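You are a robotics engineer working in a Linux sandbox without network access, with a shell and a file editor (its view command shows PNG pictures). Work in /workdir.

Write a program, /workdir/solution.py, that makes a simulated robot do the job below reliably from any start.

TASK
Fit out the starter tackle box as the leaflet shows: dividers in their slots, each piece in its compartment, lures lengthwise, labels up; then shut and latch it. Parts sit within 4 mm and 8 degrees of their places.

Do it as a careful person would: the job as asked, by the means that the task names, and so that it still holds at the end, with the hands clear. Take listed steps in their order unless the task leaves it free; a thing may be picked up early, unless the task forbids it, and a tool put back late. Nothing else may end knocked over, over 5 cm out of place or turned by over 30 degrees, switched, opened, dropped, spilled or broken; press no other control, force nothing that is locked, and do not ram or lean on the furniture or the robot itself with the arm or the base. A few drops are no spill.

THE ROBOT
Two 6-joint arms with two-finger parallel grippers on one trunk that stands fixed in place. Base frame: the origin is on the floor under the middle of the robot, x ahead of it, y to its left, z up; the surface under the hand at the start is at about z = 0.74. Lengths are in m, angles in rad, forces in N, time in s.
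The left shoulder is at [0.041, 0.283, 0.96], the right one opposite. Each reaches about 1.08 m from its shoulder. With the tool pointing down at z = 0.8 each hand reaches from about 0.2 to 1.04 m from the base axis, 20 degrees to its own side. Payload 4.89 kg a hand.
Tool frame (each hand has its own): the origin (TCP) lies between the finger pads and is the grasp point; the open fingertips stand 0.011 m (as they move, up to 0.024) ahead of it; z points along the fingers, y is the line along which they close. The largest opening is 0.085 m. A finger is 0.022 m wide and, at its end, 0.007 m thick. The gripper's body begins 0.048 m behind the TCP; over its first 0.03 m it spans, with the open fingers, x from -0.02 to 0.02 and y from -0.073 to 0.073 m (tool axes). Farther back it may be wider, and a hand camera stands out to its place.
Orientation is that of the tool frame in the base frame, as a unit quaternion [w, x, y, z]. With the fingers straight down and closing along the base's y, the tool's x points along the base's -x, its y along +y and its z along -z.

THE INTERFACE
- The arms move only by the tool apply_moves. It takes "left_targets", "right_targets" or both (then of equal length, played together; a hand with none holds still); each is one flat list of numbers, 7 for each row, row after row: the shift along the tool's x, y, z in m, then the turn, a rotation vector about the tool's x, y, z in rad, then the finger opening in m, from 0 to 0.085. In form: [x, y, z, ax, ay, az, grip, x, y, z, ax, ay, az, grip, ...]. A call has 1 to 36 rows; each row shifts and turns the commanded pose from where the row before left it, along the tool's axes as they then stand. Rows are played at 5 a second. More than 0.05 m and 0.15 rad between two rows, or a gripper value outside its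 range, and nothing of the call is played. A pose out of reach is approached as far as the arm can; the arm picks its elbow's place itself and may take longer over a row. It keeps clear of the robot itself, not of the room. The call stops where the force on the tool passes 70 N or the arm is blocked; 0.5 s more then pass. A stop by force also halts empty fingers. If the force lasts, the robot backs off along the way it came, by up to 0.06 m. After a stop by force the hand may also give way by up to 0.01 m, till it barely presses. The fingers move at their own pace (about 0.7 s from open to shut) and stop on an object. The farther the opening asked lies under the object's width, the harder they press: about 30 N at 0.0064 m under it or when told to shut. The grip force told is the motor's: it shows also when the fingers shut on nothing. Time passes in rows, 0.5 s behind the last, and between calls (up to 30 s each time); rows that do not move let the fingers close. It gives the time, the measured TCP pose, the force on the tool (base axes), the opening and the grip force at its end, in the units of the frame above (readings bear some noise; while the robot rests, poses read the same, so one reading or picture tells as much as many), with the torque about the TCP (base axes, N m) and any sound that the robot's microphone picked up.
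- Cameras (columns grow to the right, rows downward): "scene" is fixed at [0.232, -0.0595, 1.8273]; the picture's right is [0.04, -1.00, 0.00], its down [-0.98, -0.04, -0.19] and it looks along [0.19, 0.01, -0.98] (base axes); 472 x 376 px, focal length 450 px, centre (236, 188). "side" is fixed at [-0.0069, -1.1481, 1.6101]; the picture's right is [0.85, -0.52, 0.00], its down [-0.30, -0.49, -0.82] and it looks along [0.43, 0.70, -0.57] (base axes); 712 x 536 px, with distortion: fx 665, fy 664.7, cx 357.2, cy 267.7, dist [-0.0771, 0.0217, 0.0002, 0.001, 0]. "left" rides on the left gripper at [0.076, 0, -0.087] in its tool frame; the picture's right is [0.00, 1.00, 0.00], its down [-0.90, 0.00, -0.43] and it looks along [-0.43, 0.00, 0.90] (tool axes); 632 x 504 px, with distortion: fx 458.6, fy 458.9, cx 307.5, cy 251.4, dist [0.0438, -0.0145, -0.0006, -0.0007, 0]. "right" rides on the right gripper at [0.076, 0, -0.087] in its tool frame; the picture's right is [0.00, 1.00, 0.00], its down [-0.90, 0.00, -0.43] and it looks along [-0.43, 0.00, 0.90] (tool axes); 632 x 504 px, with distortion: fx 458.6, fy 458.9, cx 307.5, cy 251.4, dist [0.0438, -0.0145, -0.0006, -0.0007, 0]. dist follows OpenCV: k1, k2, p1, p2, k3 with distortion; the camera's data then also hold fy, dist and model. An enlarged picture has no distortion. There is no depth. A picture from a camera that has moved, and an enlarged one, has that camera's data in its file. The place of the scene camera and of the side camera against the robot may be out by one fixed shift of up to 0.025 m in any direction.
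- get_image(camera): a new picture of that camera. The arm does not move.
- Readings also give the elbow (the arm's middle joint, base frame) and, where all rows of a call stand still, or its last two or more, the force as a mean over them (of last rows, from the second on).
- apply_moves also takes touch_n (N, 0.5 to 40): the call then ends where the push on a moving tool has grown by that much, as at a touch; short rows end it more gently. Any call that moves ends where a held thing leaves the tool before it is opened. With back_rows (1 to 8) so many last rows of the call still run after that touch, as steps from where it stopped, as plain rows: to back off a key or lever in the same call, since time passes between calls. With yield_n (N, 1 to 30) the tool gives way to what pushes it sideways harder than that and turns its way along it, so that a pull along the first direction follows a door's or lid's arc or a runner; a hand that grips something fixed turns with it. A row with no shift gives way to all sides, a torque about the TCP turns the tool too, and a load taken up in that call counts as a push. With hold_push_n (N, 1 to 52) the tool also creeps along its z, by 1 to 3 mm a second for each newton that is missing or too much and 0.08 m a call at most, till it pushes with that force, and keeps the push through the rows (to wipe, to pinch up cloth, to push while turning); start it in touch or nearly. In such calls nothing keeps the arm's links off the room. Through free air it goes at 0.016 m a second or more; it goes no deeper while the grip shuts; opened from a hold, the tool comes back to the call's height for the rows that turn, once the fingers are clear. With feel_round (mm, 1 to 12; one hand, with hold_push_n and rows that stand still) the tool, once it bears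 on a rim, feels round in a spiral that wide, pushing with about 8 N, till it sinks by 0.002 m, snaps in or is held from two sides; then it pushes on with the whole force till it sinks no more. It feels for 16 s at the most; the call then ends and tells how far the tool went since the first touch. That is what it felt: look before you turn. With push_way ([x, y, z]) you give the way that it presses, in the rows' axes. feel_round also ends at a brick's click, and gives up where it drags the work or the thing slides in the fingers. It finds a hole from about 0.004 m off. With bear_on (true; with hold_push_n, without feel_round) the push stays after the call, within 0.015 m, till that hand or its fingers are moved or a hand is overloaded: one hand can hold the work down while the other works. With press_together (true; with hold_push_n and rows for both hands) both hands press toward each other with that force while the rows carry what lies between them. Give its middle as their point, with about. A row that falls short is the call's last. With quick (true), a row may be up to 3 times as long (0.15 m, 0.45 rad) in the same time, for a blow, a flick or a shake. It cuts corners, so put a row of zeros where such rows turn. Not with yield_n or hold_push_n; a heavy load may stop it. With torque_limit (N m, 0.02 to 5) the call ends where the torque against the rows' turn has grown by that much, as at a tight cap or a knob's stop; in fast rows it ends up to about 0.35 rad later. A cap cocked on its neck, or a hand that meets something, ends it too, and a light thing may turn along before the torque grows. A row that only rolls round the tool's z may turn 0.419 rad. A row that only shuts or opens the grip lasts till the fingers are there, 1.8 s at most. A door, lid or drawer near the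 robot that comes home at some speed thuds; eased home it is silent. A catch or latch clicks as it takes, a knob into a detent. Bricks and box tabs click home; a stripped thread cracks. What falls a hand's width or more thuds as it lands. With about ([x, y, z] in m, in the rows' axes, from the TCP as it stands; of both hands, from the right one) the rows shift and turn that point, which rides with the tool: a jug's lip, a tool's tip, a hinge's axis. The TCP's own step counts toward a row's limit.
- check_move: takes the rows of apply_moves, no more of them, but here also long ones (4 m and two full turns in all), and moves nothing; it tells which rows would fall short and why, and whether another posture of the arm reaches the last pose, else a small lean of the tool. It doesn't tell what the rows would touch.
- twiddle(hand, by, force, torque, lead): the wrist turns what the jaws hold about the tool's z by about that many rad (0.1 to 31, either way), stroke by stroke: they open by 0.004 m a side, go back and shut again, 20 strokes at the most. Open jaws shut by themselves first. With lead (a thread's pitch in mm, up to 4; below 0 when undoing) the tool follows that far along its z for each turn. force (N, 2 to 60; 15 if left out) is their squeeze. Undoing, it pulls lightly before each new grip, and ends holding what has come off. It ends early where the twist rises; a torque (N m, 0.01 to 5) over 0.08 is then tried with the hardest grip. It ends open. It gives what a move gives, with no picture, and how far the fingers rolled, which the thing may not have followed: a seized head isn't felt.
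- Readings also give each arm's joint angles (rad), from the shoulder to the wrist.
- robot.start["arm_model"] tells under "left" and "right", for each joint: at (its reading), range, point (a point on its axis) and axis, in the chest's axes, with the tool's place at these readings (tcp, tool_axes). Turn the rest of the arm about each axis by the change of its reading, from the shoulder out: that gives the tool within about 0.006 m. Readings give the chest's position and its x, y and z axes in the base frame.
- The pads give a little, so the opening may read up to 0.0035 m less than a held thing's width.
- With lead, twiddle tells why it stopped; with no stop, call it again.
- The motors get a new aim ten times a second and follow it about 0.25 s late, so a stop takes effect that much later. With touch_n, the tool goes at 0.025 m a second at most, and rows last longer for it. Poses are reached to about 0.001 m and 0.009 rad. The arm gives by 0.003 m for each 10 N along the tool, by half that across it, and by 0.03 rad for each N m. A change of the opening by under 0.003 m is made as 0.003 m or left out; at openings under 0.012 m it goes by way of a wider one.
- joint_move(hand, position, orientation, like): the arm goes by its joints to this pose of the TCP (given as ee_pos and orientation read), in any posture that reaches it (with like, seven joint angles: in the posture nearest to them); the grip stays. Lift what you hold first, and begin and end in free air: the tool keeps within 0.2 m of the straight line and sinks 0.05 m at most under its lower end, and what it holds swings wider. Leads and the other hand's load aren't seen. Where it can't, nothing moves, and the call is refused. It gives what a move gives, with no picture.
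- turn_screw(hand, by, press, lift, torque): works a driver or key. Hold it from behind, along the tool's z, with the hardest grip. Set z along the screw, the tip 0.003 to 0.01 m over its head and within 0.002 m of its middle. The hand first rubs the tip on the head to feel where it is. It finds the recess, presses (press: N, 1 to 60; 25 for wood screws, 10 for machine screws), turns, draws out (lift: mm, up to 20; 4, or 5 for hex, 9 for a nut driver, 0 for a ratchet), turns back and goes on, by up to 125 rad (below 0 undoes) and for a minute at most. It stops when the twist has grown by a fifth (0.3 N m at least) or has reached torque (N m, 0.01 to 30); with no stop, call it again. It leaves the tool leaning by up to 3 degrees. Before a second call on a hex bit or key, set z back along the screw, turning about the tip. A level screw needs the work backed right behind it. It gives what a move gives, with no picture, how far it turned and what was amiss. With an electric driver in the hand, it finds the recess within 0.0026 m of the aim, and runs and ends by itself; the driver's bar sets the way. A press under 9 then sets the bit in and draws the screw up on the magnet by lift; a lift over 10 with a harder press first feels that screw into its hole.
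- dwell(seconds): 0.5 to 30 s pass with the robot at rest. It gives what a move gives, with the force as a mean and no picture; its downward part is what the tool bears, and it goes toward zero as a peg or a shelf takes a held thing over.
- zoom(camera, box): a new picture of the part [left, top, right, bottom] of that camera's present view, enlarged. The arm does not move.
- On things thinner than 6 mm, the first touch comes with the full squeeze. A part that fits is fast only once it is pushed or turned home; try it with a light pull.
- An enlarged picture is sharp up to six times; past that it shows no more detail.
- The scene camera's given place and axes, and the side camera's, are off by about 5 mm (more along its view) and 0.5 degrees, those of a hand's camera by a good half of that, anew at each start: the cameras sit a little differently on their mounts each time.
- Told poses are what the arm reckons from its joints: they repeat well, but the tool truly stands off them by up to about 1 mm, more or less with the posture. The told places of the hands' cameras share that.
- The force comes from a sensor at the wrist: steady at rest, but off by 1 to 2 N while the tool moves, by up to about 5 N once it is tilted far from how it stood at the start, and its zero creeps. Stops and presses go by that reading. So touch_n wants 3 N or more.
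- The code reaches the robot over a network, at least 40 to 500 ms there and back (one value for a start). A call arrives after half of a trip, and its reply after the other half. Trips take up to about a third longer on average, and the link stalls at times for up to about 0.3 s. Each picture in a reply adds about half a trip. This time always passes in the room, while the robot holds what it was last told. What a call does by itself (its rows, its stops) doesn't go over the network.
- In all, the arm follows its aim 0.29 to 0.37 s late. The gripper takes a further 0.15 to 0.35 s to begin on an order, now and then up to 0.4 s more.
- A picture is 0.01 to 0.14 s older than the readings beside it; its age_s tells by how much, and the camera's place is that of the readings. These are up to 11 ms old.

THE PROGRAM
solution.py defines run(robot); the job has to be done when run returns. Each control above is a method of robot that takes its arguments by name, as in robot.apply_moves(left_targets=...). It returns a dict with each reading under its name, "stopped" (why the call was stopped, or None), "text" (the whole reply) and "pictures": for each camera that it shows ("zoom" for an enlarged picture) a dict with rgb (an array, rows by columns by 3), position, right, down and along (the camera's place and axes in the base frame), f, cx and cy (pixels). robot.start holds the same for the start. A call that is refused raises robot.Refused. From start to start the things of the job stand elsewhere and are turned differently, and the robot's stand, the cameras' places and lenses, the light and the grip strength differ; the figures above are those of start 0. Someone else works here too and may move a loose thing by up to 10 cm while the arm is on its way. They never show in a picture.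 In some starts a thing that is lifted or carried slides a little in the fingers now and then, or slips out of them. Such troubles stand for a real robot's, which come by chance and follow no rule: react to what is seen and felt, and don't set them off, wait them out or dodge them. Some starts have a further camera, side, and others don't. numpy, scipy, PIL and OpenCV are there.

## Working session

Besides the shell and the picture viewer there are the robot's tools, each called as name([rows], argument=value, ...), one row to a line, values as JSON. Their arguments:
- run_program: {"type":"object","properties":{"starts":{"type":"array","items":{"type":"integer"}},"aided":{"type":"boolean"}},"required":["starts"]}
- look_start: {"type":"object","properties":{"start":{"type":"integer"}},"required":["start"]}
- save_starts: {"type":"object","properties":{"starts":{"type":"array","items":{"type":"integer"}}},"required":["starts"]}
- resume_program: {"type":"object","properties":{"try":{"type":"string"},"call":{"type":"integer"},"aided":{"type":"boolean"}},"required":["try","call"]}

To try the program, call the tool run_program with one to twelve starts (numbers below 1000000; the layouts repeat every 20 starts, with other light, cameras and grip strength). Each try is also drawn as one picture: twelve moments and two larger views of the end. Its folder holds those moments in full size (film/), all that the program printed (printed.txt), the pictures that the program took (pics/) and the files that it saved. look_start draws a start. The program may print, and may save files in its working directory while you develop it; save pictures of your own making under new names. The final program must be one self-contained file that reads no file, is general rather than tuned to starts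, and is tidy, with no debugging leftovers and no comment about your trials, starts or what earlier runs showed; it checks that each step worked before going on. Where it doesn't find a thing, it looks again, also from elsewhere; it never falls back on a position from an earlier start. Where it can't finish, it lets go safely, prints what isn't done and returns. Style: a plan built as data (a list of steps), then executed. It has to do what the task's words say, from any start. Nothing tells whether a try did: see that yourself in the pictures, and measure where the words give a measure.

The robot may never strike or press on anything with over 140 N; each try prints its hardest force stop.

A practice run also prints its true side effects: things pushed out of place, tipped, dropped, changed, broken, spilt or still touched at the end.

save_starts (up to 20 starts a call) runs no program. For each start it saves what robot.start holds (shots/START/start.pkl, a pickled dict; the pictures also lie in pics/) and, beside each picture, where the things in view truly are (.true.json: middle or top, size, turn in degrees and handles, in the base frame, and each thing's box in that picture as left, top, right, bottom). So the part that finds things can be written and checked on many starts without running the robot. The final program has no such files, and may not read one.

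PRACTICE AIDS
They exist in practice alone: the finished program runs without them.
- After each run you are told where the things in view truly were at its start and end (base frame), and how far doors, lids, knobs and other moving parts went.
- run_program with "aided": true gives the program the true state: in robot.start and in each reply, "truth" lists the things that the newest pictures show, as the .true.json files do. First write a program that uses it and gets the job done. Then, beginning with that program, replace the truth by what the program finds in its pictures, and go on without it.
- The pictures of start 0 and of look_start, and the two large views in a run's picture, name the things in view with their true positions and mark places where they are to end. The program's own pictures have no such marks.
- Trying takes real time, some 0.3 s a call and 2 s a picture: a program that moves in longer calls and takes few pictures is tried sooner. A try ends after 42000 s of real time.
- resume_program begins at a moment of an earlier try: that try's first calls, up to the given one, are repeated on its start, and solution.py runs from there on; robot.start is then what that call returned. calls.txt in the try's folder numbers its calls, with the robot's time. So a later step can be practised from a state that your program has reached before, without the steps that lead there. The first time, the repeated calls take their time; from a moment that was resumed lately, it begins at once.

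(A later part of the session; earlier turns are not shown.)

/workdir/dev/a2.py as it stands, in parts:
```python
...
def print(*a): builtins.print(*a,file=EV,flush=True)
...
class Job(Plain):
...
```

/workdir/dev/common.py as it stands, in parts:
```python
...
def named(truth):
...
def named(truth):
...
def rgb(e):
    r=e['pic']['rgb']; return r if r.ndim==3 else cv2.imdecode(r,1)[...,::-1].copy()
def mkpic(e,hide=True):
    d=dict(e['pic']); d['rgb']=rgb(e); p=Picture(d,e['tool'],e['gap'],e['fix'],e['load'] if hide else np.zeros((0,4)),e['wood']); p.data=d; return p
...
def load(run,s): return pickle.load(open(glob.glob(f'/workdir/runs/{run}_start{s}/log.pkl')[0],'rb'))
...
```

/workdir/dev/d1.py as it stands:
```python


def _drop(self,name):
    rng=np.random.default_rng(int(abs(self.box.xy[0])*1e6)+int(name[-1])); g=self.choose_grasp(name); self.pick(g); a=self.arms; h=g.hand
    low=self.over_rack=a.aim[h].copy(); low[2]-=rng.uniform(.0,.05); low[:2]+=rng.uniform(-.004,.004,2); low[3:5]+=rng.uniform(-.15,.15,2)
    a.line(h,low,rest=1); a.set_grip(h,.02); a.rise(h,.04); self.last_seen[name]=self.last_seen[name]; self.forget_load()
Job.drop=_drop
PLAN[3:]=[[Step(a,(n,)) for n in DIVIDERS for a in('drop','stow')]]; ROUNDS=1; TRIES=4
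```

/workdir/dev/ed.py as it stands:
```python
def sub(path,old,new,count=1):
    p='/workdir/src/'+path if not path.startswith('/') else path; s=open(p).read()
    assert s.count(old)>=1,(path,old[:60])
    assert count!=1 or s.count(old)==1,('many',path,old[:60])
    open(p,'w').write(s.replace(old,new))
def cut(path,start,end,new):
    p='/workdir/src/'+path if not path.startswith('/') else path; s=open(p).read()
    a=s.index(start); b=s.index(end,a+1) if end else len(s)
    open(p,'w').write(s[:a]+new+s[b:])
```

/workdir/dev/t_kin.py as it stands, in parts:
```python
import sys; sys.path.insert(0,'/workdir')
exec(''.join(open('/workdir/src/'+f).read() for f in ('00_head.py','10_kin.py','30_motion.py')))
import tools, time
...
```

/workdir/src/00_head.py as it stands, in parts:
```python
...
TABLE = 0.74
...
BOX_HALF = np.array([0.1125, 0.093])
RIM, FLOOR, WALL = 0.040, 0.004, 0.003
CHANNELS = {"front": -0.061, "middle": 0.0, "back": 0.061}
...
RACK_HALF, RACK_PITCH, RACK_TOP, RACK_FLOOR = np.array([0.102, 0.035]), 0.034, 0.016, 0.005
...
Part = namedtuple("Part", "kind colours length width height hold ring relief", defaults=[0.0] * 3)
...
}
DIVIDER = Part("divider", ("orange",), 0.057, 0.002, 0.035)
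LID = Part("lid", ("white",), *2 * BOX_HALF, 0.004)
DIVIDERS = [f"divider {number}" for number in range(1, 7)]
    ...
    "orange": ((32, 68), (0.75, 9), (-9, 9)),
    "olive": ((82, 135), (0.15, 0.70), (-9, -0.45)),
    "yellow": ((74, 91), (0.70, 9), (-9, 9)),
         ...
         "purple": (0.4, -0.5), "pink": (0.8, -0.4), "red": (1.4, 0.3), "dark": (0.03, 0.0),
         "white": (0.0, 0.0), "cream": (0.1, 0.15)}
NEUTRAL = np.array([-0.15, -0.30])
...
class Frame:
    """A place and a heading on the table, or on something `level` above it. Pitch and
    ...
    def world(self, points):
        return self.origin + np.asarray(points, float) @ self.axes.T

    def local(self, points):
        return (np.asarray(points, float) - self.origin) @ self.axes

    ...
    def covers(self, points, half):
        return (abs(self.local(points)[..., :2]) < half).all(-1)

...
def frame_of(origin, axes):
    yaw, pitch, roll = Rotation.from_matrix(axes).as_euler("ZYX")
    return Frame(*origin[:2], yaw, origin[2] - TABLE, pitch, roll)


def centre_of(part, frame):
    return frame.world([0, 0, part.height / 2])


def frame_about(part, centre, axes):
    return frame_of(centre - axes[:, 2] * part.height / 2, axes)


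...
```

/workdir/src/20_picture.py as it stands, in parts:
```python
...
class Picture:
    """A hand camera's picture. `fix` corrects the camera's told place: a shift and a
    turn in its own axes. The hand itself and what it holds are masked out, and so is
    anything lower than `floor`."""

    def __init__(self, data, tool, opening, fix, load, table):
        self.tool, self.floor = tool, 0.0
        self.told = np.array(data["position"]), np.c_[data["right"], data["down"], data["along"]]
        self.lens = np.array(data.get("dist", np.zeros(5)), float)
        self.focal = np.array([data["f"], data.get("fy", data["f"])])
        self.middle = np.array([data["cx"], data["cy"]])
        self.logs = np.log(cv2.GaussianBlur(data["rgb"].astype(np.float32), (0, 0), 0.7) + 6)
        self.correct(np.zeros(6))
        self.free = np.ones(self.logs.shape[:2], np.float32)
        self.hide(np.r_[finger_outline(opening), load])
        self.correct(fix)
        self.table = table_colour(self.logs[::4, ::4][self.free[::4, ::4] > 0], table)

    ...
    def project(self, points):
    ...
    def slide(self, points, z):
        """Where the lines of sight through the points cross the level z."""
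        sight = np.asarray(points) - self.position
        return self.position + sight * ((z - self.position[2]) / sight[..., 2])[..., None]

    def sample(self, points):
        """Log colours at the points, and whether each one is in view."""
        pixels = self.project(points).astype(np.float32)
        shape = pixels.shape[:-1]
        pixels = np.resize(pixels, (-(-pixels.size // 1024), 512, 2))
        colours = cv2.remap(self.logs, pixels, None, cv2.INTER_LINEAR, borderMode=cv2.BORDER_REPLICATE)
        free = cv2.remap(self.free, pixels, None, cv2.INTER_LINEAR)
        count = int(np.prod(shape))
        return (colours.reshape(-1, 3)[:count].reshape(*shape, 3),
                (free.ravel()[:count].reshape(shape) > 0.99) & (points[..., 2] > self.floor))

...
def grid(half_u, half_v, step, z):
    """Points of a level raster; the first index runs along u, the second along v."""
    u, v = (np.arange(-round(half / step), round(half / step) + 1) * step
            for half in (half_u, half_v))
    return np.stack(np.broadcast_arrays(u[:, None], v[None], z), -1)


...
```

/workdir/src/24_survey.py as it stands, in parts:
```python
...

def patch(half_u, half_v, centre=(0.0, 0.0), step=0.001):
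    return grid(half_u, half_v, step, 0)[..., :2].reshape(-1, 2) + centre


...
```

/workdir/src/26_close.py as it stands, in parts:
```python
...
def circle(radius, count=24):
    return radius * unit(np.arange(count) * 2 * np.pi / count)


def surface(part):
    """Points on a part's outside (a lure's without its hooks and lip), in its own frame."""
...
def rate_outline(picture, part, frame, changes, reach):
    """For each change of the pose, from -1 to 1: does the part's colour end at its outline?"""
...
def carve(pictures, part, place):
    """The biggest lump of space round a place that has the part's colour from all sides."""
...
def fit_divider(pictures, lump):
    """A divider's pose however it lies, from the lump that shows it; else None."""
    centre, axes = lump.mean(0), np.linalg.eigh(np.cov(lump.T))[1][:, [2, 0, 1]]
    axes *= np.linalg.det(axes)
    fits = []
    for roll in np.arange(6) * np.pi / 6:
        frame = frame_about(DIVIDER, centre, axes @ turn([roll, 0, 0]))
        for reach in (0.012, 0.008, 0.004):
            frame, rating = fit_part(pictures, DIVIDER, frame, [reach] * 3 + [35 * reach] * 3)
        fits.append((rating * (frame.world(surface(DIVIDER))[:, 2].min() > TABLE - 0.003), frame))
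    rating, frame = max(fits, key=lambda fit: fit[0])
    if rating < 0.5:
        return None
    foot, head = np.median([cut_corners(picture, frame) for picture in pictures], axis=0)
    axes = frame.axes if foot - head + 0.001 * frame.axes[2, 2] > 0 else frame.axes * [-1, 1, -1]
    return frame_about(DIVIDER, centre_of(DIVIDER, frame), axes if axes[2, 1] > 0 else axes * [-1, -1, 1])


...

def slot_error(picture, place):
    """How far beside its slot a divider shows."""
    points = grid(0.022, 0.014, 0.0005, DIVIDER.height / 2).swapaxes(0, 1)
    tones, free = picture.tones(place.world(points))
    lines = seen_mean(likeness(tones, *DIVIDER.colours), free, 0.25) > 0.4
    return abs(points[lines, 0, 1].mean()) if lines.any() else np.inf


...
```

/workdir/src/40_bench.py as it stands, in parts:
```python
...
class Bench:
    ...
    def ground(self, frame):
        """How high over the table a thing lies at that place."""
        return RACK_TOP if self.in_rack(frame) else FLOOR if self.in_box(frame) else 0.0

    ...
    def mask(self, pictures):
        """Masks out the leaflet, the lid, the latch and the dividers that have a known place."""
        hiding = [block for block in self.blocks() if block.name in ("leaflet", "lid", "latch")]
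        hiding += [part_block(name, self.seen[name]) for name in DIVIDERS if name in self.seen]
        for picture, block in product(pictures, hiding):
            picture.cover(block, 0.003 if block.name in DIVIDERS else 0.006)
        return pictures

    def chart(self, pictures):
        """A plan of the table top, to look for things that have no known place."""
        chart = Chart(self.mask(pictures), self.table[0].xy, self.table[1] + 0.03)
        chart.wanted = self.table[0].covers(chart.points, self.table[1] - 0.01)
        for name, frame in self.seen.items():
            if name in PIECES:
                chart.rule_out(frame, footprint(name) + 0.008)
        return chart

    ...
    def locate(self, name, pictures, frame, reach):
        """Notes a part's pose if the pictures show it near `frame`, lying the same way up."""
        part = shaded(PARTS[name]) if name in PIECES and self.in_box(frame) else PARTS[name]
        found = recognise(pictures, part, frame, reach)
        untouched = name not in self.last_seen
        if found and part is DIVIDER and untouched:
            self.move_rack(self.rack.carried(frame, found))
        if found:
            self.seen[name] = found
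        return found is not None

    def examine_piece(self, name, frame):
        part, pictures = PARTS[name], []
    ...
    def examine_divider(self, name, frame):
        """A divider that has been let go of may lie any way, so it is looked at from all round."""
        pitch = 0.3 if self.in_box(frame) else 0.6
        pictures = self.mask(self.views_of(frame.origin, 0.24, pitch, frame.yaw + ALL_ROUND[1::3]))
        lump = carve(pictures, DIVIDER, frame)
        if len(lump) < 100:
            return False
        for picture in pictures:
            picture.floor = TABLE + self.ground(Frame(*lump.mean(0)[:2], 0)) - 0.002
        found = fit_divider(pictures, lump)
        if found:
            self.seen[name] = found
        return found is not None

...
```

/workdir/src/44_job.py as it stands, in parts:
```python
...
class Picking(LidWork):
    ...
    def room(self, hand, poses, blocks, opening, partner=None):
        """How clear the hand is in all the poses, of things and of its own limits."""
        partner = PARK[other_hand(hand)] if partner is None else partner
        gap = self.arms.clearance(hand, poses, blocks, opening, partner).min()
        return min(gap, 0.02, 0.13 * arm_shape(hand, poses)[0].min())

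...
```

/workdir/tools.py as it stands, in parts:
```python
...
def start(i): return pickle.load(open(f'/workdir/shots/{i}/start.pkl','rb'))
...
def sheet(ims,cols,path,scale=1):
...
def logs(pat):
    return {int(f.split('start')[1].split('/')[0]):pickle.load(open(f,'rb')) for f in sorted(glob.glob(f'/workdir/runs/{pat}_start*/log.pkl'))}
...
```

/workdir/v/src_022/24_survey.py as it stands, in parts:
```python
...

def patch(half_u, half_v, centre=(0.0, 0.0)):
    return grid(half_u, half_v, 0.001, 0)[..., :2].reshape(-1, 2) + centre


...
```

```bash
cd /workdir; cat src/*.py dev/a2.py dev/d1.py > solution.py; python3 -c "import solution"
```

```text
(no output)
```

run_program(starts=[143,157], aided=true)

```text
start 143: the program ran to its end; ended at 901 s after 370 calls; force stops 0; side effects: none; picture: runs/023_start143/film.png
truly, at the start (base frame, m): starter tackle box middle [0.584, -0.101, 0.76], turned -139.0 degrees; divider middle [0.697, 0.253, 0.762], turned -89.0 degrees; divider middle [0.698, 0.219, 0.762], turned -89.0 degrees; divider middle [0.699, 0.185, 0.762], turned -89.0 degrees; divider middle [0.699, 0.151, 0.762], turned -89.0 degrees; divider middle [0.7, 0.117, 0.762], turned -89.0 degrees; divider middle [0.701, 0.083, 0.762], turned -89.0 degrees; leader spool middle [0.795, 0.177, 0.749], turned 86.0 degrees; popper middle [0.566, -0.285, 0.749], turned 173.0 degrees; split shot tin middle [0.695, 0.314, 0.75], turned 168.0 degrees; bead jar middle [0.531, 0.283, 0.754], turned -19.0 degrees; bobber middle [0.799, -0.016, 0.756], turned -32.0 degrees; crankbait middle [0.701, -0.535, 0.748], turned -73.0 degrees; crankbait middle [0.498, -0.391, 0.748], turned 54.0 degrees; cannonball sinker middle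 [0.431, -0.37, 0.753], turned -168.0 degrees; hook tin middle [0.511, 0.143, 0.75], turned -140.0 degrees
truly, at the end (base frame, m): starter tackle box middle [0.593, -0.107, 0.76], turned -140.0 degrees; divider middle [0.639, 0.297, 0.741], turned 83.0 degrees; divider middle [0.589, -0.19, 0.761], turned 40.0 degrees; divider middle [0.701, 0.184, 0.762], turned -87.0 degrees; divider middle [0.645, 0.137, 0.75], turned 3.0 degrees; divider middle [0.828, -0.111, 0.758], turned -90.0 degrees; divider middle [0.74, 0.013, 0.741], turned 133.0 degrees; leader spool middle [0.795, 0.177, 0.749], turned 86.0 degrees; popper middle [0.566, -0.285, 0.749], turned 173.0 degrees; split shot tin middle [0.695, 0.314, 0.75], turned 168.0 degrees; bead jar middle [0.531, 0.283, 0.754], turned -19.0 degrees; bobber middle [0.799, -0.016, 0.756], turned -32.0 degrees; crankbait middle [0.701, -0.535, 0.748], turned -73.0 degrees; crankbait middle [0.498, -0.391, 0.748], turned 54.0 degrees; cannonball sinker middle [0.431, -0.37, 0.753], turned -168.0 degrees; hook tin middle [0.511, 0.143, 0.75], turned -140.0 degrees

start 157: the program ran to its end; ended at 1484 s after 640 calls; force stops 0; side effects: none; picture: runs/023_start157/film.png
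truly, at the start (base frame, m): starter tackle box middle [0.539, 0.009, 0.76], turned 147.0 degrees; divider middle [0.578, 0.352, 0.762], turned -89.0 degrees; divider middle [0.578, 0.318, 0.762], turned -89.0 degrees; divider middle [0.579, 0.284, 0.762], turned -89.0 degrees; divider middle [0.579, 0.25, 0.762], turned -89.0 degrees; divider middle [0.579, 0.216, 0.762], turned -89.0 degrees; divider middle [0.58, 0.182, 0.762], turned -89.0 degrees; leader spool middle [0.438, 0.235, 0.749], turned 162.0 degrees; popper middle [0.709, -0.339, 0.749], turned 110.0 degrees; split shot tin middle [0.672, 0.316, 0.75], turned 0.0 degrees; bead jar middle [0.664, 0.449, 0.754], turned -25.0 degrees; bobber middle [0.439, -0.228, 0.756], turned 162.0 degrees; crankbait middle [0.508, -0.245, 0.748], turned -118.0 degrees; crankbait middle [0.369, -0.388, 0.748], turned 152.0 degrees; cannonball sinker middle [0.539, -0.352, 0.753], turned -143.0 degrees; hook tin middle [0.341, 0.108, 0.75], turned -31.0 degrees
truly, at the end (base frame, m): starter tackle box middle [0.525, -0.024, 0.76], turned 166.0 degrees; divider middle [0.539, 0.035, 0.755], turned -95.0 degrees; divider middle [0.457, -0.07, 0.761], turned 166.0 degrees; divider middle [0.571, 0.029, 0.755], turned 104.0 degrees; divider middle [0.523, -0.024, 0.758], turned -107.0 degrees; divider middle [0.618, 0.02, 0.745], turned -103.0 degrees; divider middle [0.811, -0.131, 0.763], turned -5.0 degrees; leader spool middle [0.438, 0.235, 0.749], turned 162.0 degrees; popper middle [0.709, -0.339, 0.749], turned 110.0 degrees; split shot tin middle [0.672, 0.316, 0.75], turned 0.0 degrees; bead jar middle [0.664, 0.449, 0.754], turned -25.0 degrees; bobber middle [0.439, -0.228, 0.756], turned 162.0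 degrees; crankbait middle [0.508, -0.245, 0.748], turned -118.0 degrees; crankbait middle [0.369, -0.388, 0.748], turned 152.0 degrees; cannonball sinker middle [0.539, -0.352, 0.753], turned -143.0 degrees; hook tin middle [0.341, 0.108, 0.75], turned -31.0 degrees
```

```bash
cd /workdir; cut -c1-130 runs/023_start143/events.txt | sed 's/; the comm.*//' | head -90
```

```text
0 > survey
12 > calibrate left
38 > calibrate right
62 > take stock
  seen 15 rack [699. 170.] bar [ 699. -355.]
62 > drop divider 1
  62 pick left lean 0 
90 > stow divider 1
  108 DIV err [ 0.7  0.1 -0.9] tilt 89 true 90 z [0.74, 0.742] plate
stow divider 1: no hand can take the divider 1
stow divider 1: no hand can take the divider 1
stow divider 1: no hand can take the divider 1
stow divider 1: no hand can take the divider 1
130 > drop divider 2
  130 pick left lean 0 
146 > stow divider 2
  164 DIV err [0.9 0.2 0. ] tilt 88 true 90 z [0.756, 0.758] plate
  164 pick left lean 0 
  187 hand over
  inhand [-0.4 -0.9 25.9] tilt 46 tool 46
  244 BOX True 4.2 check_box
  250 touch 0.2 
252 > drop divider 3
  252 pick left lean 0 
270 > stow divider 3
  288 DIV err [0.7 0.2 0.2] tilt 176 true 0 z [0.745, 0.78] divider
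stow divider 3: no hand can take the divider 3
stow divider 3: no hand can take the divider 3
stow divider 3: no hand can take the divider 3
stow divider 3: no hand can take the divider 3
321 > drop divider 4
  321 pick left lean 0 
337 > stow divider 4
  355 MISS divider 4
  386 DIV err [-0.4 -0.6 -1.4] tilt 87 true 89 z [0.74, 0.762] plate
  386 pick left lean 0 
  393 MISS divider 4 1
stow divider 4: the divider 4 is no longer where it was
  415 DIV err [0.8 0.4 0.3] tilt 89 true 89 z [0.74, 0.762] plate
  415 pick left lean 0 
  424 MISS divider 4 1
stow divider 4: the divider 4 is no longer where it was
  446 DIV err [-0.6  0.4 -0.6] tilt 90 true 89 z [0.74, 0.762] plate
  446 pick left lean 0 
  455 MISS divider 4 1
stow divider 4: the divider 4 is no longer where it was
  477 DIV err [0.6 0.5 0.3] tilt 88 true 89 z [0.74, 0.762] plate
  477 pick left lean 0 
  487 MISS divider 4 1
stow divider 4: the divider 4 is no longer where it was
491 > drop divider 5
  491 pick left lean 0 
509 > stow divider 5
  526 MISS divider 5
  558 MISS divider 5
  583 MISS divider 5
  608 DIV err [ 0.4 -0.  -0.1] tilt 90 true 90 z [0.756, 0.758] plate
  608 pick left lean 0 
  630 hand over
  inhand [-3.3 -0.9 32. ] tilt 46 tool 46
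stow divider 5: the divider 5 does not go into its place
  678 BOX True 6.0 check_box
stow divider 5: the divider 5 does not go into its place
stow divider 5: the divider 5 does not go into its place
stow divider 5: the divider 5 does not go into its place
718 > drop divider 6
  718 pick left lean 0 
734 > stow divider 6
  752 DIV err [ 0.7  0.3 -0.7] tilt 89 true 90 z [0.74, 0.759] plate
  752 pick left lean 0 
  764 MISS divider 6 1
stow divider 6: the divider 6 is no longer where it was
  786 DIV err [ 0.1 -0.9 -1.2] tilt 87 true 90 z [0.74, 0.759] plate
  786 pick left lean 0 
  798 MISS divider 6 1
stow divider 6: the divider 6 is no longer where it was
  819 MISS divider 6
  851 DIV err [ 0.4 -0.7 -1.7] tilt 88 true 90 z [0.74, 0.759] plate
  851 pick left lean 0 
  862 MISS divider 6 1
stow divider 6: the divider 6 is no longer where it was
  884 DIV err [ 0.2 -0.8 -1.4] tilt 88 true 90 z [0.74, 0.759] plate
  884 pick left lean 0 
  896 MISS divider 6 1
stow divider 6: the divider 6 is no longer where it was
Not done: stow divider 1, stow divider 3, stow divider 4, stow divider 5, stow divider 6
```

```bash
cd /workdir; cut -c1-130 runs/023_start157/events.txt | sed 's/; the comm.*//' | head -75
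```

```text
0 > survey
10 > calibrate left
31 > calibrate right
52 > take stock
  seen 15 rack [578. 272.] bar None
52 > drop divider 1
  52 pick left lean 0 
77 > stow divider 1
  93 MISS divider 1
  123 DIV err [-0.5 -0.2 -0.7] tilt 94 true 90 z [0.74, 0.742] plate
  123 pick left lean 0 
  140 hand over
  143 STOP stopped in row 9 (left hand): the held thing left the tool
  143 heard: thud
stow divider 1: the left hand did not get there: stopped in row 9 (left hand): the held thing left the tool
stow divider 1: the divider 1 has slipped out
  160 MISS divider 1
  192 MISS divider 1
  216 MISS divider 1
  239 MISS divider 1
  277 MISS divider 1
  300 MISS divider 1
  323 MISS divider 1
stow divider 1: the divider 1 is nowhere to be seen
  362 MISS divider 1
  390 MISS divider 1
  413 MISS divider 1
  436 MISS divider 1
  474 MISS divider 1
  497 MISS divider 1
  520 MISS divider 1
stow divider 1: the divider 1 is nowhere to be seen
544 > drop divider 2
  544 pick left lean 0 
558 > stow divider 2
  575 DIV err [-0.5  0.3 -0.2] tilt 90 true 90 z [0.756, 0.758] plate
  575 pick left lean 0 
  584 MISS divider 2 1
stow divider 2: the divider 2 is no longer where it was
  604 DIV err [-0.2  0.2 -0.7] tilt 92 true 90 z [0.756, 0.758] plate
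  604 pick left lean 0 
  613 MISS divider 2 1
stow divider 2: the divider 2 is no longer where it was
  633 MISS divider 2
  662 DIV err [-0.5  0.5  0.1] tilt 92 true 90 z [0.756, 0.758] plate
  662 pick left lean 0 
  679 hand over
  inhand [-2.6  0.2 25.9] tilt 134 tool 46
  718 touch -0.1 
718 > drop divider 3
  718 pick left lean 0 
736 > stow divider 3
  752 DIV err [-0.5  0.9 -1.6] tilt 98 true 90 z [0.756, 0.758] plate
  752 pick left lean 0 
  769 hand over
  772 heard: thud
  777 heard: thud, thud
stow divider 3: the right hand met something beside the divider 3
  780 hand over
stow divider 3: the right hand met something beside the divider 3
  792 hand over
stow divider 3: the right hand met something beside the divider 3
  803 hand over
stow divider 3: the right hand met something beside the divider 3
842 > drop divider 4
  842 pick left lean 0 
  844 MISS divider 4 1
drop divider 4: the divider 4 is no longer where it was
  Error ~~~~~~~~~~~~~~~^^^^^^^^^^^^^^^^^
  File "solution.py", line 2194, in _drop
    rng=np.random.default_rng(int(abs(self.box.xy[0])*1e6)+int(name[-1])); g=self.choose_grasp(name); self.pick(g); a=self.arms; h
                                                                             ~~~~~~~~~~~~~~~~~^^^^^^
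  File "solution.py", line 1715, in choose_grasp
    part, frame = self.lying(name)
                  ~~~~~~~~~~^^^^^^
```

```bash
cd /workdir; cat > dev/x.py <<'EOF'
exec(open('/workdir/dev/common.py').read())
def at(L,t,name=None): return min((e for e in L if name in(None,e['name'])),key=lambda e:abs(e['time']-t))
A=load('023',143); B=load('023',157)
E=[at(A,108),at(A,355),at(A,393),at(A,526),at(A,645,'hand_over'),at(A,764),at(B,93),at(B,584),at(B,752),at(B,760,'aim_at'),at(B,690,'hand_over'),at(B,160)]
print([(e['name'],round(e['time'])) for e in E])
tools.sheet([rgb(e) for e in E],4,'v/a.png',.75)
EOF
python3 dev/x.py
```

```text
[('examine_divider', 108), ('examine_divider', 355), ('aim_at', 393), ('examine_divider', 526), ('hand_over', 649), ('aim_at', 764), ('examine_divider', 93), ('aim_at', 584), ('examine_divider', 752), ('aim_at', 760), ('hand_over', 697), ('examine_divider', 160)]
```

View /workdir/v/a.png

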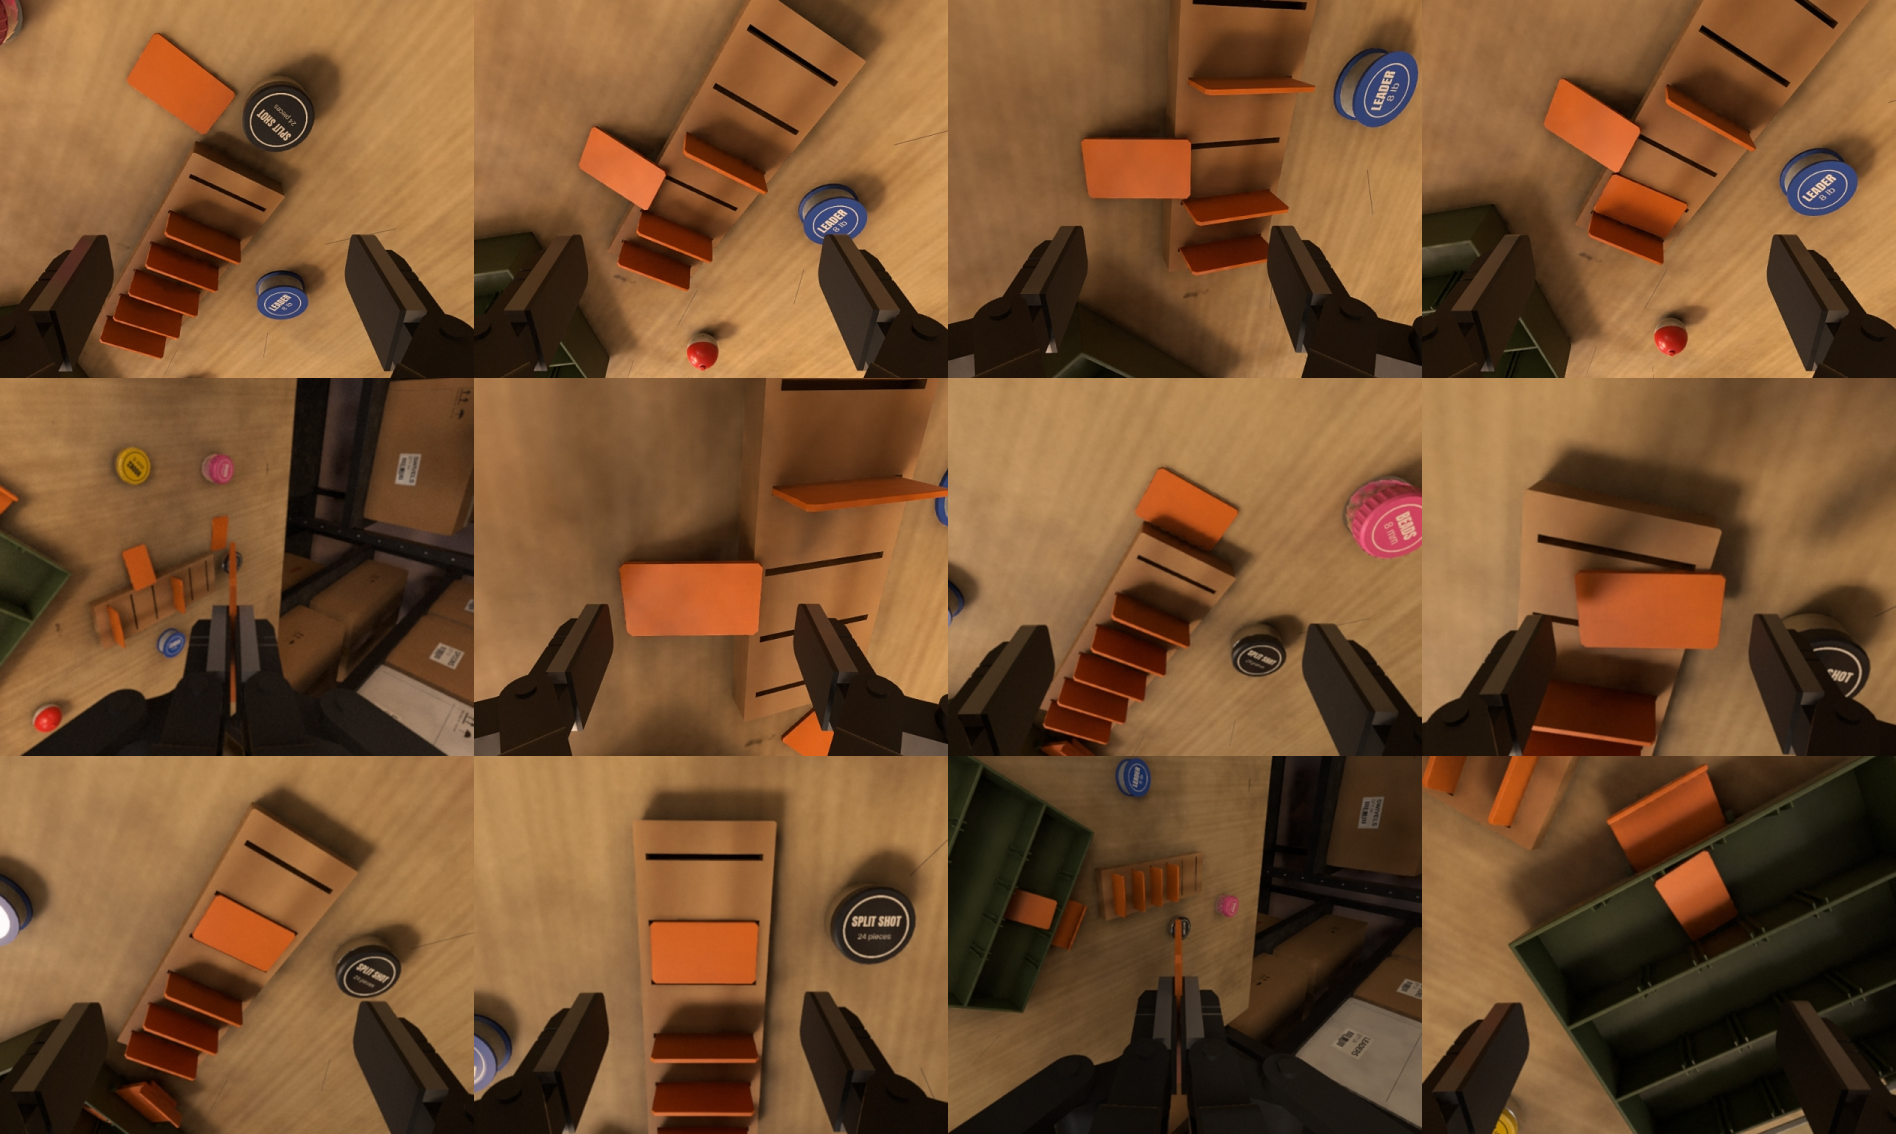

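```bash
cd /workdir; cat > dev/x.py <<'EOF'
exec(open('/workdir/dev/common.py').read())
def at(L,t,name=None): return min((e for e in L if name in(None,e['name'])),key=lambda e:abs(e['time']-t))
A=load('023',143); B=load('023',157)
def tt(e,x,y):
    p=mkpic(e); c=p.logs[y-3:y+4,x-3:x+4].reshape(-1,3).mean(0)-p.table; t=-np.diff(c)-NEUTRAL; return '(%.2f %.2f h%.0f s%.2f l%.2f)'%(*t,np.degrees(np.arctan2(t[1],t[0])),np.hypot(*t),c.mean())
k=1/.75
for e,pts in ((at(A,108),[(180,85),(215,240),(240,185)]),(at(A,355),[(150,168),(200,230),(270,120)]),(at(A,393),[(190,168),(295,120),(230,60)]),(at(A,764),[(215,220),(370,200),(270,100)]),(at(B,584),[(225,230),(220,350),(170,135),(170,300)]),(at(B,160),[(270,140),(240,70),(100,60)])):
    print(*[tt(e,int(x*k),int(y*k)) for x,y in pts])
ims=[]
for e,(x,y) in ((at(A,764),(217,220)),(at(B,584),(228,232)),(at(B,760,'aim_at'),(230,196)),(at(A,393),(188,168))):
    x,y=int(x*k),int(y*k); ims.append(rgb(e)[y-65:y+65,x-110:x+110])
tools.sheet(ims,2,'v/a.png',3.5)
EOF
python3 dev/x.py
```

```text
(0.62 0.84 h54 s1.05 l-0.36) (0.80 1.25 h57 s1.49 l-1.56) (0.27 0.38 h54 s0.47 l-0.22)
(0.47 0.44 h43 s0.64 l-0.01) (0.88 1.28 h55 s1.55 l-1.38) (0.29 0.44 h56 s0.52 l-0.37)
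(0.50 0.55 h48 s0.74 l-0.05) (0.30 0.40 h53 s0.50 l-0.13) (0.26 0.42 h59 s0.49 l-0.29)
(0.48 0.51 h47 s0.71 l0.07) (0.25 0.42 h59 s0.49 l0.02) (0.25 0.44 h60 s0.50 l-0.46)
(0.56 0.55 h45 s0.78 l-0.15) (0.91 1.22 h54 s1.52 l-1.57) (0.25 0.38 h56 s0.45 l-0.21) (0.45 0.62 h54 s0.77 l-1.48)
(0.52 0.52 h45 s0.73 l-0.08) (0.62 0.65 h46 s0.90 l-0.50) (0.33 0.41 h51 s0.53 l-0.22)
```

View /workdir/v/a.png

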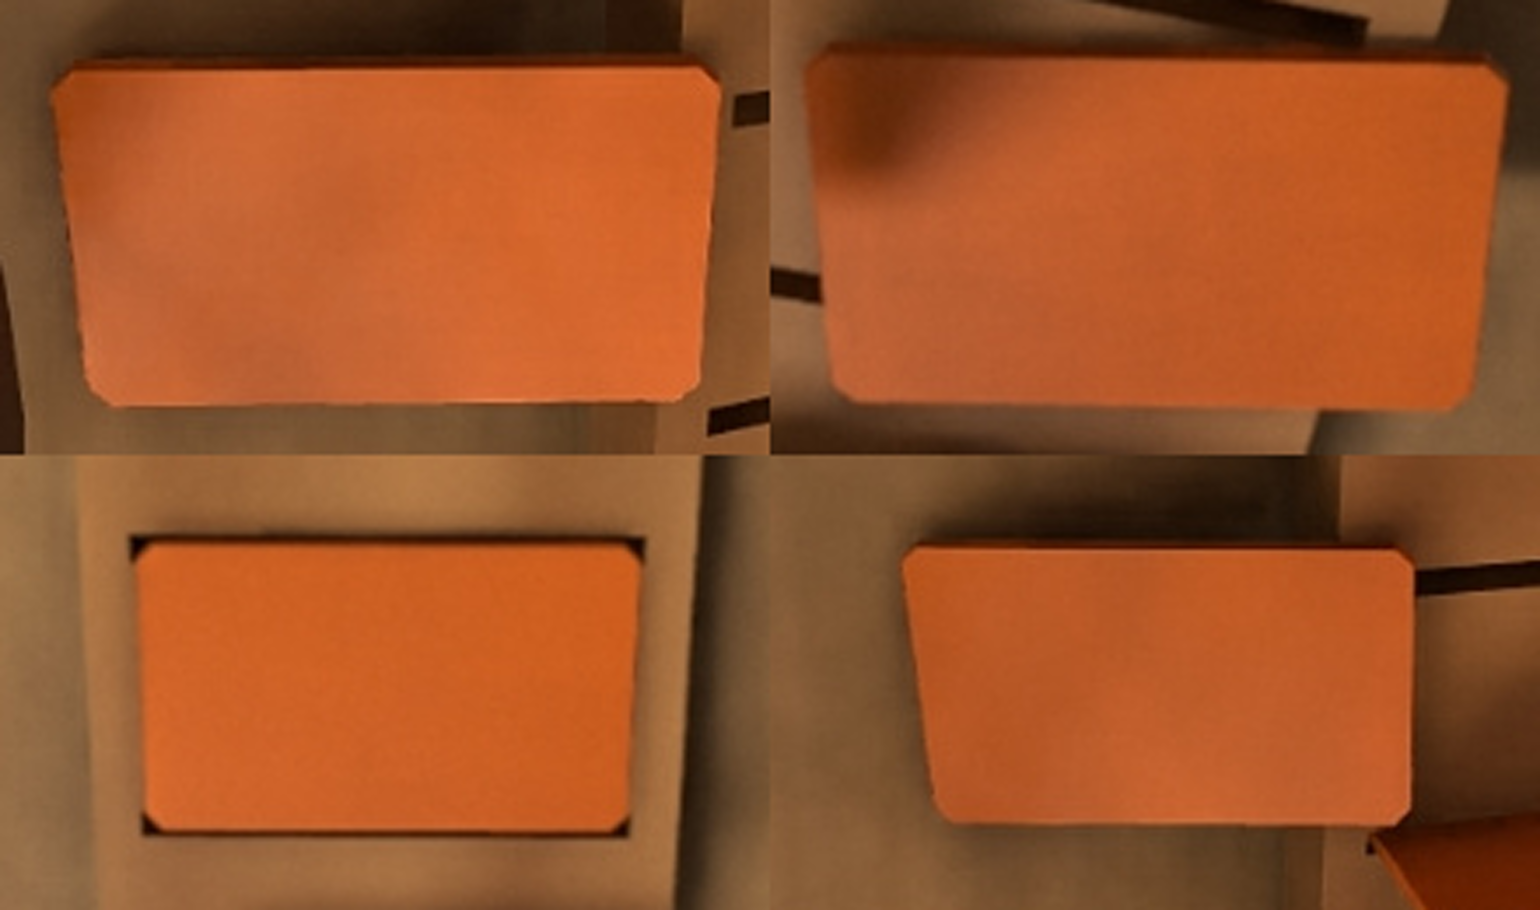

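```bash
cd /workdir; awk '{print}' runs/023_start143/calls.txt | sed -n '1,3p' | cut -c1-200; grep -n -E "^ *[0-9]+" runs/023_start143/calls.txt | awk -F'[ ,]+' '{print}' | grep -E " 6(2[0-9]|[3-8][0-9])\.[0-9]" | cut -c1-170 | head -40; ls runs/023_start143
```

```text
1 3.0 s apply_moves
2 3.2 s get_image
3 3.5 s get_image
250:250 621.2 s apply_moves
251:251 621.5 s get_image
252:252 622.7 s apply_moves
253:253 624.4 s apply_moves
254:254 626.7 s apply_moves
255:255 628.4 s apply_moves
256:256 630.1 s apply_moves
257:257 633.4 s apply_moves
258:258 636.5 s apply_moves
259:259 638.4 s apply_moves
260:260 640.2 s apply_moves
261:261 641.7 s apply_moves
262:262 643.2 s apply_moves
263:263 645.0 s apply_moves
264:264 648.8 s apply_moves
265:265 649.0 s get_image
266:266 652.2 s apply_moves
267:267 652.4 s get_image
268:268 654.4 s apply_moves
269:269 656.1 s apply_moves
270:270 673.5 s apply_moves
271:271 675.1 s apply_moves
272:272 676.3 s apply_moves
273:273 678.0 s apply_moves
274:274 678.2 s get_image
275:275 680.2 s apply_moves
276:276 683.0 s apply_moves
277:277 684.4 s apply_moves
278:278 685.7 s apply_moves
279:279 687.4 s apply_moves
280:280 687.5 s get_image
281:281 689.6 s apply_moves
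calls.txt
events.txt
film
film.png
log.pkl
pics
printed.txt
room.pkl
solution.py
```

```bash
cd /workdir; ls runs/023_start157/film; cat > dev/x.py <<'EOF'
exec(open('/workdir/dev/common.py').read())
B=load('023',157)
for e in B:
    if 745<e['time']<850: print(round(e['time']),e['name'],e['hand'],'%.1f'%(e['gap']*1e3),e['tool'],[(t['centre'],t['tilt']) for t in e['truth'] if t['name']=='divider'][2:4])
tools.sheet([rgb(e) for e in B if 758<e['time']<850][:4],4,'v/a.png',.7)
EOF
python3 dev/x.py; awk '$2>755 && $2<785' runs/023_start157/calls.txt | tr '\n' ';'
```

```text
00_0s.png
01_40s.png
02_82s.png
03_160s.png
04_228s.png
05_336s.png
06_474s.png
07_670s.png
08_878s.png
09_1089s.png
10_1294s.png
11_1484s.png
749 examine_divider left 85.0 [ 0.62  0.31  0.87 -0.07  0.14 -2.62] [([0.583, 0.301, 0.757], 90), ([0.583, 0.25, 0.762], 0)]
752 examine_divider left 85.0 [ 0.56  0.32  0.87 -0.13 -0.07 -1.05] [([0.583, 0.301, 0.757], 90), ([0.583, 0.25, 0.762], 0)]
760 aim_at left 68.8 [ 0.58  0.3   0.84  0.14 -0.   -1.57] [([0.583, 0.301, 0.757], 90), ([0.583, 0.25, 0.762], 0)]
762 aim_at left 68.8 [ 0.58  0.3   0.79  0.15 -0.   -1.56] [([0.583, 0.301, 0.757], 90), ([0.583, 0.25, 0.762], 0)]
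844 aim_at left 18.4 [ 0.61  0.28  0.85  0.02  0.01 -0.02] [([0.513, 0.269, 0.741], 90), ([0.515, 0.02, 0.758], 90)]
848 seek_rack left 85.0 [ 0.58  0.27  1.09  0.    0.35 -0.01] [([0.513, 0.269, 0.741], 90), ([0.515, 0.02, 0.758], 90)]
351 760.5 s apply_moves;352 760.5 s get_image;353 762.2 s apply_moves;354 762.2 s get_image;355 763.3 s apply_moves;356 765.0 s apply_moves;357 766.3 s apply_moves;358 767.6 s apply_moves;359 769.1 s apply_moves;360 772.4 s apply_moves;361 775.3 s apply_moves;362 777.0 s apply_moves;363 778.0 s apply_moves;364 779.8 s apply_moves;365 782.9 s apply_moves;366 784.2 s apply_moves;
```

View /workdir/v/a.png

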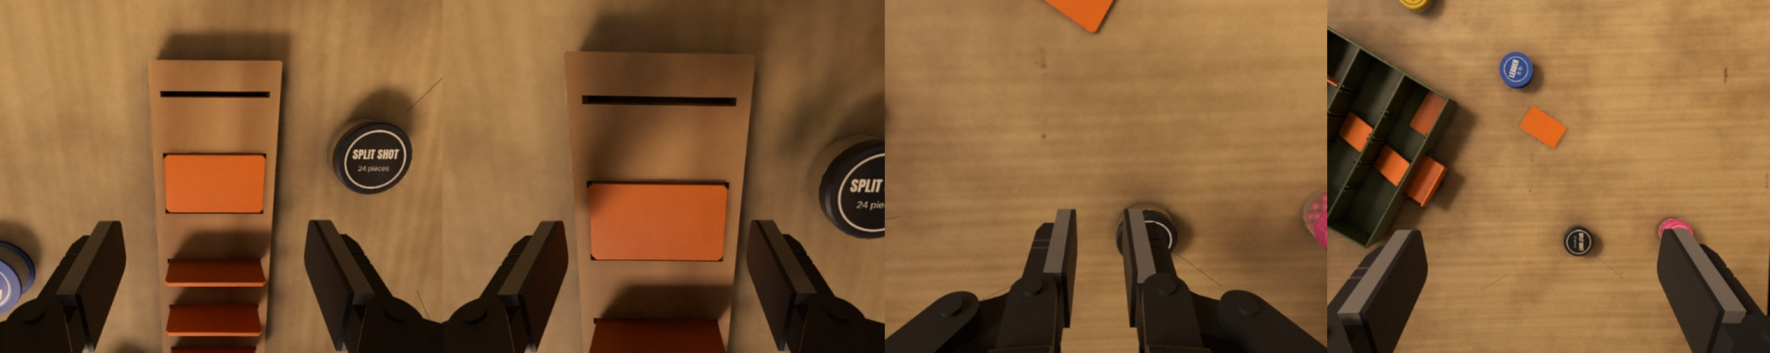

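```bash
cd /workdir; python3 - <<'EOF'
exec(open('/workdir/dev/ed.py').read())
sub('00_head.py','DIVIDER = Part("divider", ("orange",)','DIVIDER = Part("divider", ("orange", "salmon")')
sub('00_head.py','''    "olive":''','''    "salmon": ((25, 52), (0.60, 0.9), (-0.45, 9)),
    "olive":''')
sub('00_head.py','"white": (0.0, 0.0), "cream": (0.1, 0.15)}','"white": (0.0, 0.0), "cream": (0.1, 0.15), "salmon": (0.6, 0.55)}')
sub('20_picture.py','''The hand itself and what it holds are masked out, and so is
    anything lower than `floor`."""''','''The hand itself and what it holds are masked out; `hides`
    may be set to a function that tells which other points are out of sight."""''')
sub('20_picture.py','self.tool, self.floor = tool, 0.0','self.tool, self.hides = tool, None')
sub('20_picture.py','''        return (colours.reshape(-1, 3)[:count].reshape(*shape, 3),
                (free.ravel()[:count].reshape(shape) > 0.99) & (points[..., 2] > self.floor))''','''        free = free.ravel()[:count].reshape(shape) > 0.99
        return (colours.reshape(-1, 3)[:count].reshape(*shape, 3),
                free & ~self.hides(self, points) if self.hides else free)''')
cut('26_close.py','''    foot, head = np.median''','def slot_error','''    axes = frame.axes * ([1, 1, 1] if frame.axes[2, 2] > 0 else [-1, 1, -1])
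    return frame_about(DIVIDER, centre_of(DIVIDER, frame), axes if axes[2, 1] > 0 else axes * [-1, -1, 1])


''')
sub('24_survey.py','''def patch(half_u, half_v, centre=(0.0, 0.0), step=0.001):
    return grid(half_u, half_v, step, 0)''','''def patch(half_u, half_v, centre=(0.0, 0.0)):
    return grid(half_u, half_v, 0.001, 0)''')
sub('40_bench.py','''        lump = carve(pictures, DIVIDER, frame)
        if len(lump) < 100:
            return False
        for picture in pictures:
            picture.floor = TABLE + self.ground(Frame(*lump.mean(0)[:2], 0)) - 0.002
        found = fit_divider(pictures, lump)
''','''        for picture in pictures:
            picture.hides = self.hidden
        lump = carve(pictures, DIVIDER, frame)
        found = len(lump) > 100 and fit_divider(pictures, lump)
''')
sub('40_bench.py','''            self.seen[name] = found
        return found is not None

    def examine(self''','''            self.seen[name] = found
        return bool(found)

    def examine(self''')
sub('40_bench.py','''    def chart(self''','''    def hidden(self, picture, points):
        """Which points the rack or the box's walls hide from a picture."""
        def channel(spots):
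            return np.round(self.box.local(spots)[..., 1] / CHANNELS["back"] + 2) * self.box.covers(spots, BOX_HALF)

        height = points[..., 2] - TABLE
        behind_rack = self.rack.covers(picture.slide(points, TABLE + RACK_TOP), RACK_HALF - 0.001)
        behind_wall = channel(points) != channel(picture.slide(points, TABLE + RIM))
        return (behind_rack & (height < RACK_TOP - 0.002)) | (behind_wall & (height < RIM))

    def chart(self''')
EOF
cat > dev/t_div.py <<'EOF'
exec(open('/workdir/dev/common.py').read())
def state(run,s,e):
    class R: start=tools.start(0)
    job=Job(R()); room=pickle.load(open(glob.glob(f'/workdir/runs/{run}_start{s}/room.pkl')[0],'rb'))
    job.table=(Frame(*room['table'][0],0),room['table'][1]); job.leaflet=Frame(*room['leaflet']); job.box=Frame(*e['box'])
    job.seen={n:frame_of(*v) for n,v in e['seen'].items()}
    return job
ims=[]
for run,s,tmax in (('023',143,900),('023',157,760)):
    L=load(run,s); T0=named(L[0]['truth']); rack=Frame(*np.mean([T0[n]['centre'][:2] for n in DIVIDERS],0),np.radians(T0['divider 1']['yaw']))
    E=[e for e in L if e['name']=='examine_divider' and e['time']<tmax]; done=set()
    for k in range(0,len(E)-3,4):
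        G=E[k:k+4]; job=state(run,s,G[0]); job.rack=rack; P=job.mask([mkpic(e) for e in G])
        A=sum(np.eye(3)-np.outer(p.axes[:,2],p.axes[:,2]) for p in P); aim=np.linalg.solve(A,sum((np.eye(3)-np.outer(p.axes[:,2],p.axes[:,2]))@p.position for p in P))
        key=(G[0]['part'],*np.round(aim[:2],2))
        if key in done: continue
        done.add(key)
        for p in P: p.hides=job.hidden
        t=time.time(); lump=carve(P,DIVIDER,Frame(*aim[:2],0)); f=len(lump)>100 and fit_divider(P,lump)
        D=[x for x in G[-1]['truth'] if x['name']=='divider']; print(s,round(G[0]['time']),G[0]['part'],len(lump),end=' ')
        if f:
            c=centre_of(DIVIDER,f); x=min(D,key=lambda t:np.linalg.norm(t['centre']-c)); h=np.ptp(f.world(surface(DIVIDER))[:,2])
            print('err',(c-x['centre'])*1e3,'h %.0f true %.0f'%(h*1e3,np.ptp(x['foot_top_z'])*1e3),'r %.2f'%np.mean([rate_outline(p,DIVIDER,f,np.zeros((1,6)),.001) for p in P]),'%.0fs'%(time.time()-t))
        else:
            print('MISS',aim); im=P[0].data['rgb'].copy(); im[P[0].free<.5]//=2
            for q in P[0].project(lump[::20]).astype(int): cv2.circle(im,tuple(q),1,(0,255,255),-1)
            ims.append(im)
if ims: tools.sheet(ims[:8],4,'v/a.png',.7)
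EOF
python3 dev/t_div.py
```

```text
143 92 divider 1 3464 err [-0.08 -0.16  0.19] h 4 true 2 r 0.90 13s
143 148 divider 2 3664 err [-0.07 -0.25  0.47] h 7 true 2 r 0.63 12s
143 272 divider 3 1365 err [ 0.27  1.06 -0.78] h 36 true 35 r 0.66 12s
143 339 divider 4 2488 err [ 0.38 -0.64 -2.96] h 14 true 22 r 0.72 12s
143 370 divider 4 4752 err [ 0.05 -0.4  -1.69] h 20 true 22 r 0.79 12s
143 399 divider 4 4843 err [-0.44  0.58 -0.52] h 19 true 22 r 0.74 12s
143 511 divider 5 4209 err [-0.16  0.59 -0.7 ] h 19 true 21 r 0.72 12s
143 542 divider 5 4814 err [-0.18 -0.53 -1.12] h 21 true 21 r 0.79 12s
143 567 divider 5 4794 err [-0.13 -0.61 -1.61] h 19 true 21 r 0.78 13s
143 592 divider 5 4623 err [-0.54  0.65  1.47] h 24 true 21 r 0.76 13s
143 737 divider 6 4154 err [ 0.54  0.17 -1.68] h 15 true 19 r 0.80 13s
143 770 divider 6 4765 err [ 0.63 -0.89 -2.39] h 14 true 19 r 0.77 12s
143 835 divider 6 4701 err [ 0.85 -0.8  -1.4 ] h 21 true 19 r 0.77 12s
157 78 divider 1 4054 err [-0.71  0.33  1.33] h 4 true 2 r 0.79 12s
157 108 divider 1 4226 err [-0.31  0.22 -0.11] h 3 true 2 r 0.84 12s
157 145 divider 1 1890 MISS [0.53 0.07 0.75]
157 177 divider 1 4255 err [-1.03 -1.56  2.81] h 35 true 29 r 0.70 13s
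157 201 divider 1 6289 err [ 1.37 -0.06  2.53] h 29 true 29 r 0.71 12s
157 224 divider 1 3454 MISS [0.55 0.06 0.75]
157 285 divider 1 4106 MISS [0.56 0.06 0.74]
157 560 divider 2 4157 err [-0.94  0.11  0.88] h 5 true 2 r 0.71 13s
157 589 divider 2 2549 err [ 0.21 -1.2  -1.51] h 10 true 2 r 0.57 12s
157 647 divider 2 4340 err [-1.12 -0.45  0.91] h 3 true 2 r 0.72 13s
157 738 divider 3 3815 err [-0.67  1.12  1.45] h 7 true 2 r 0.68 13s
```

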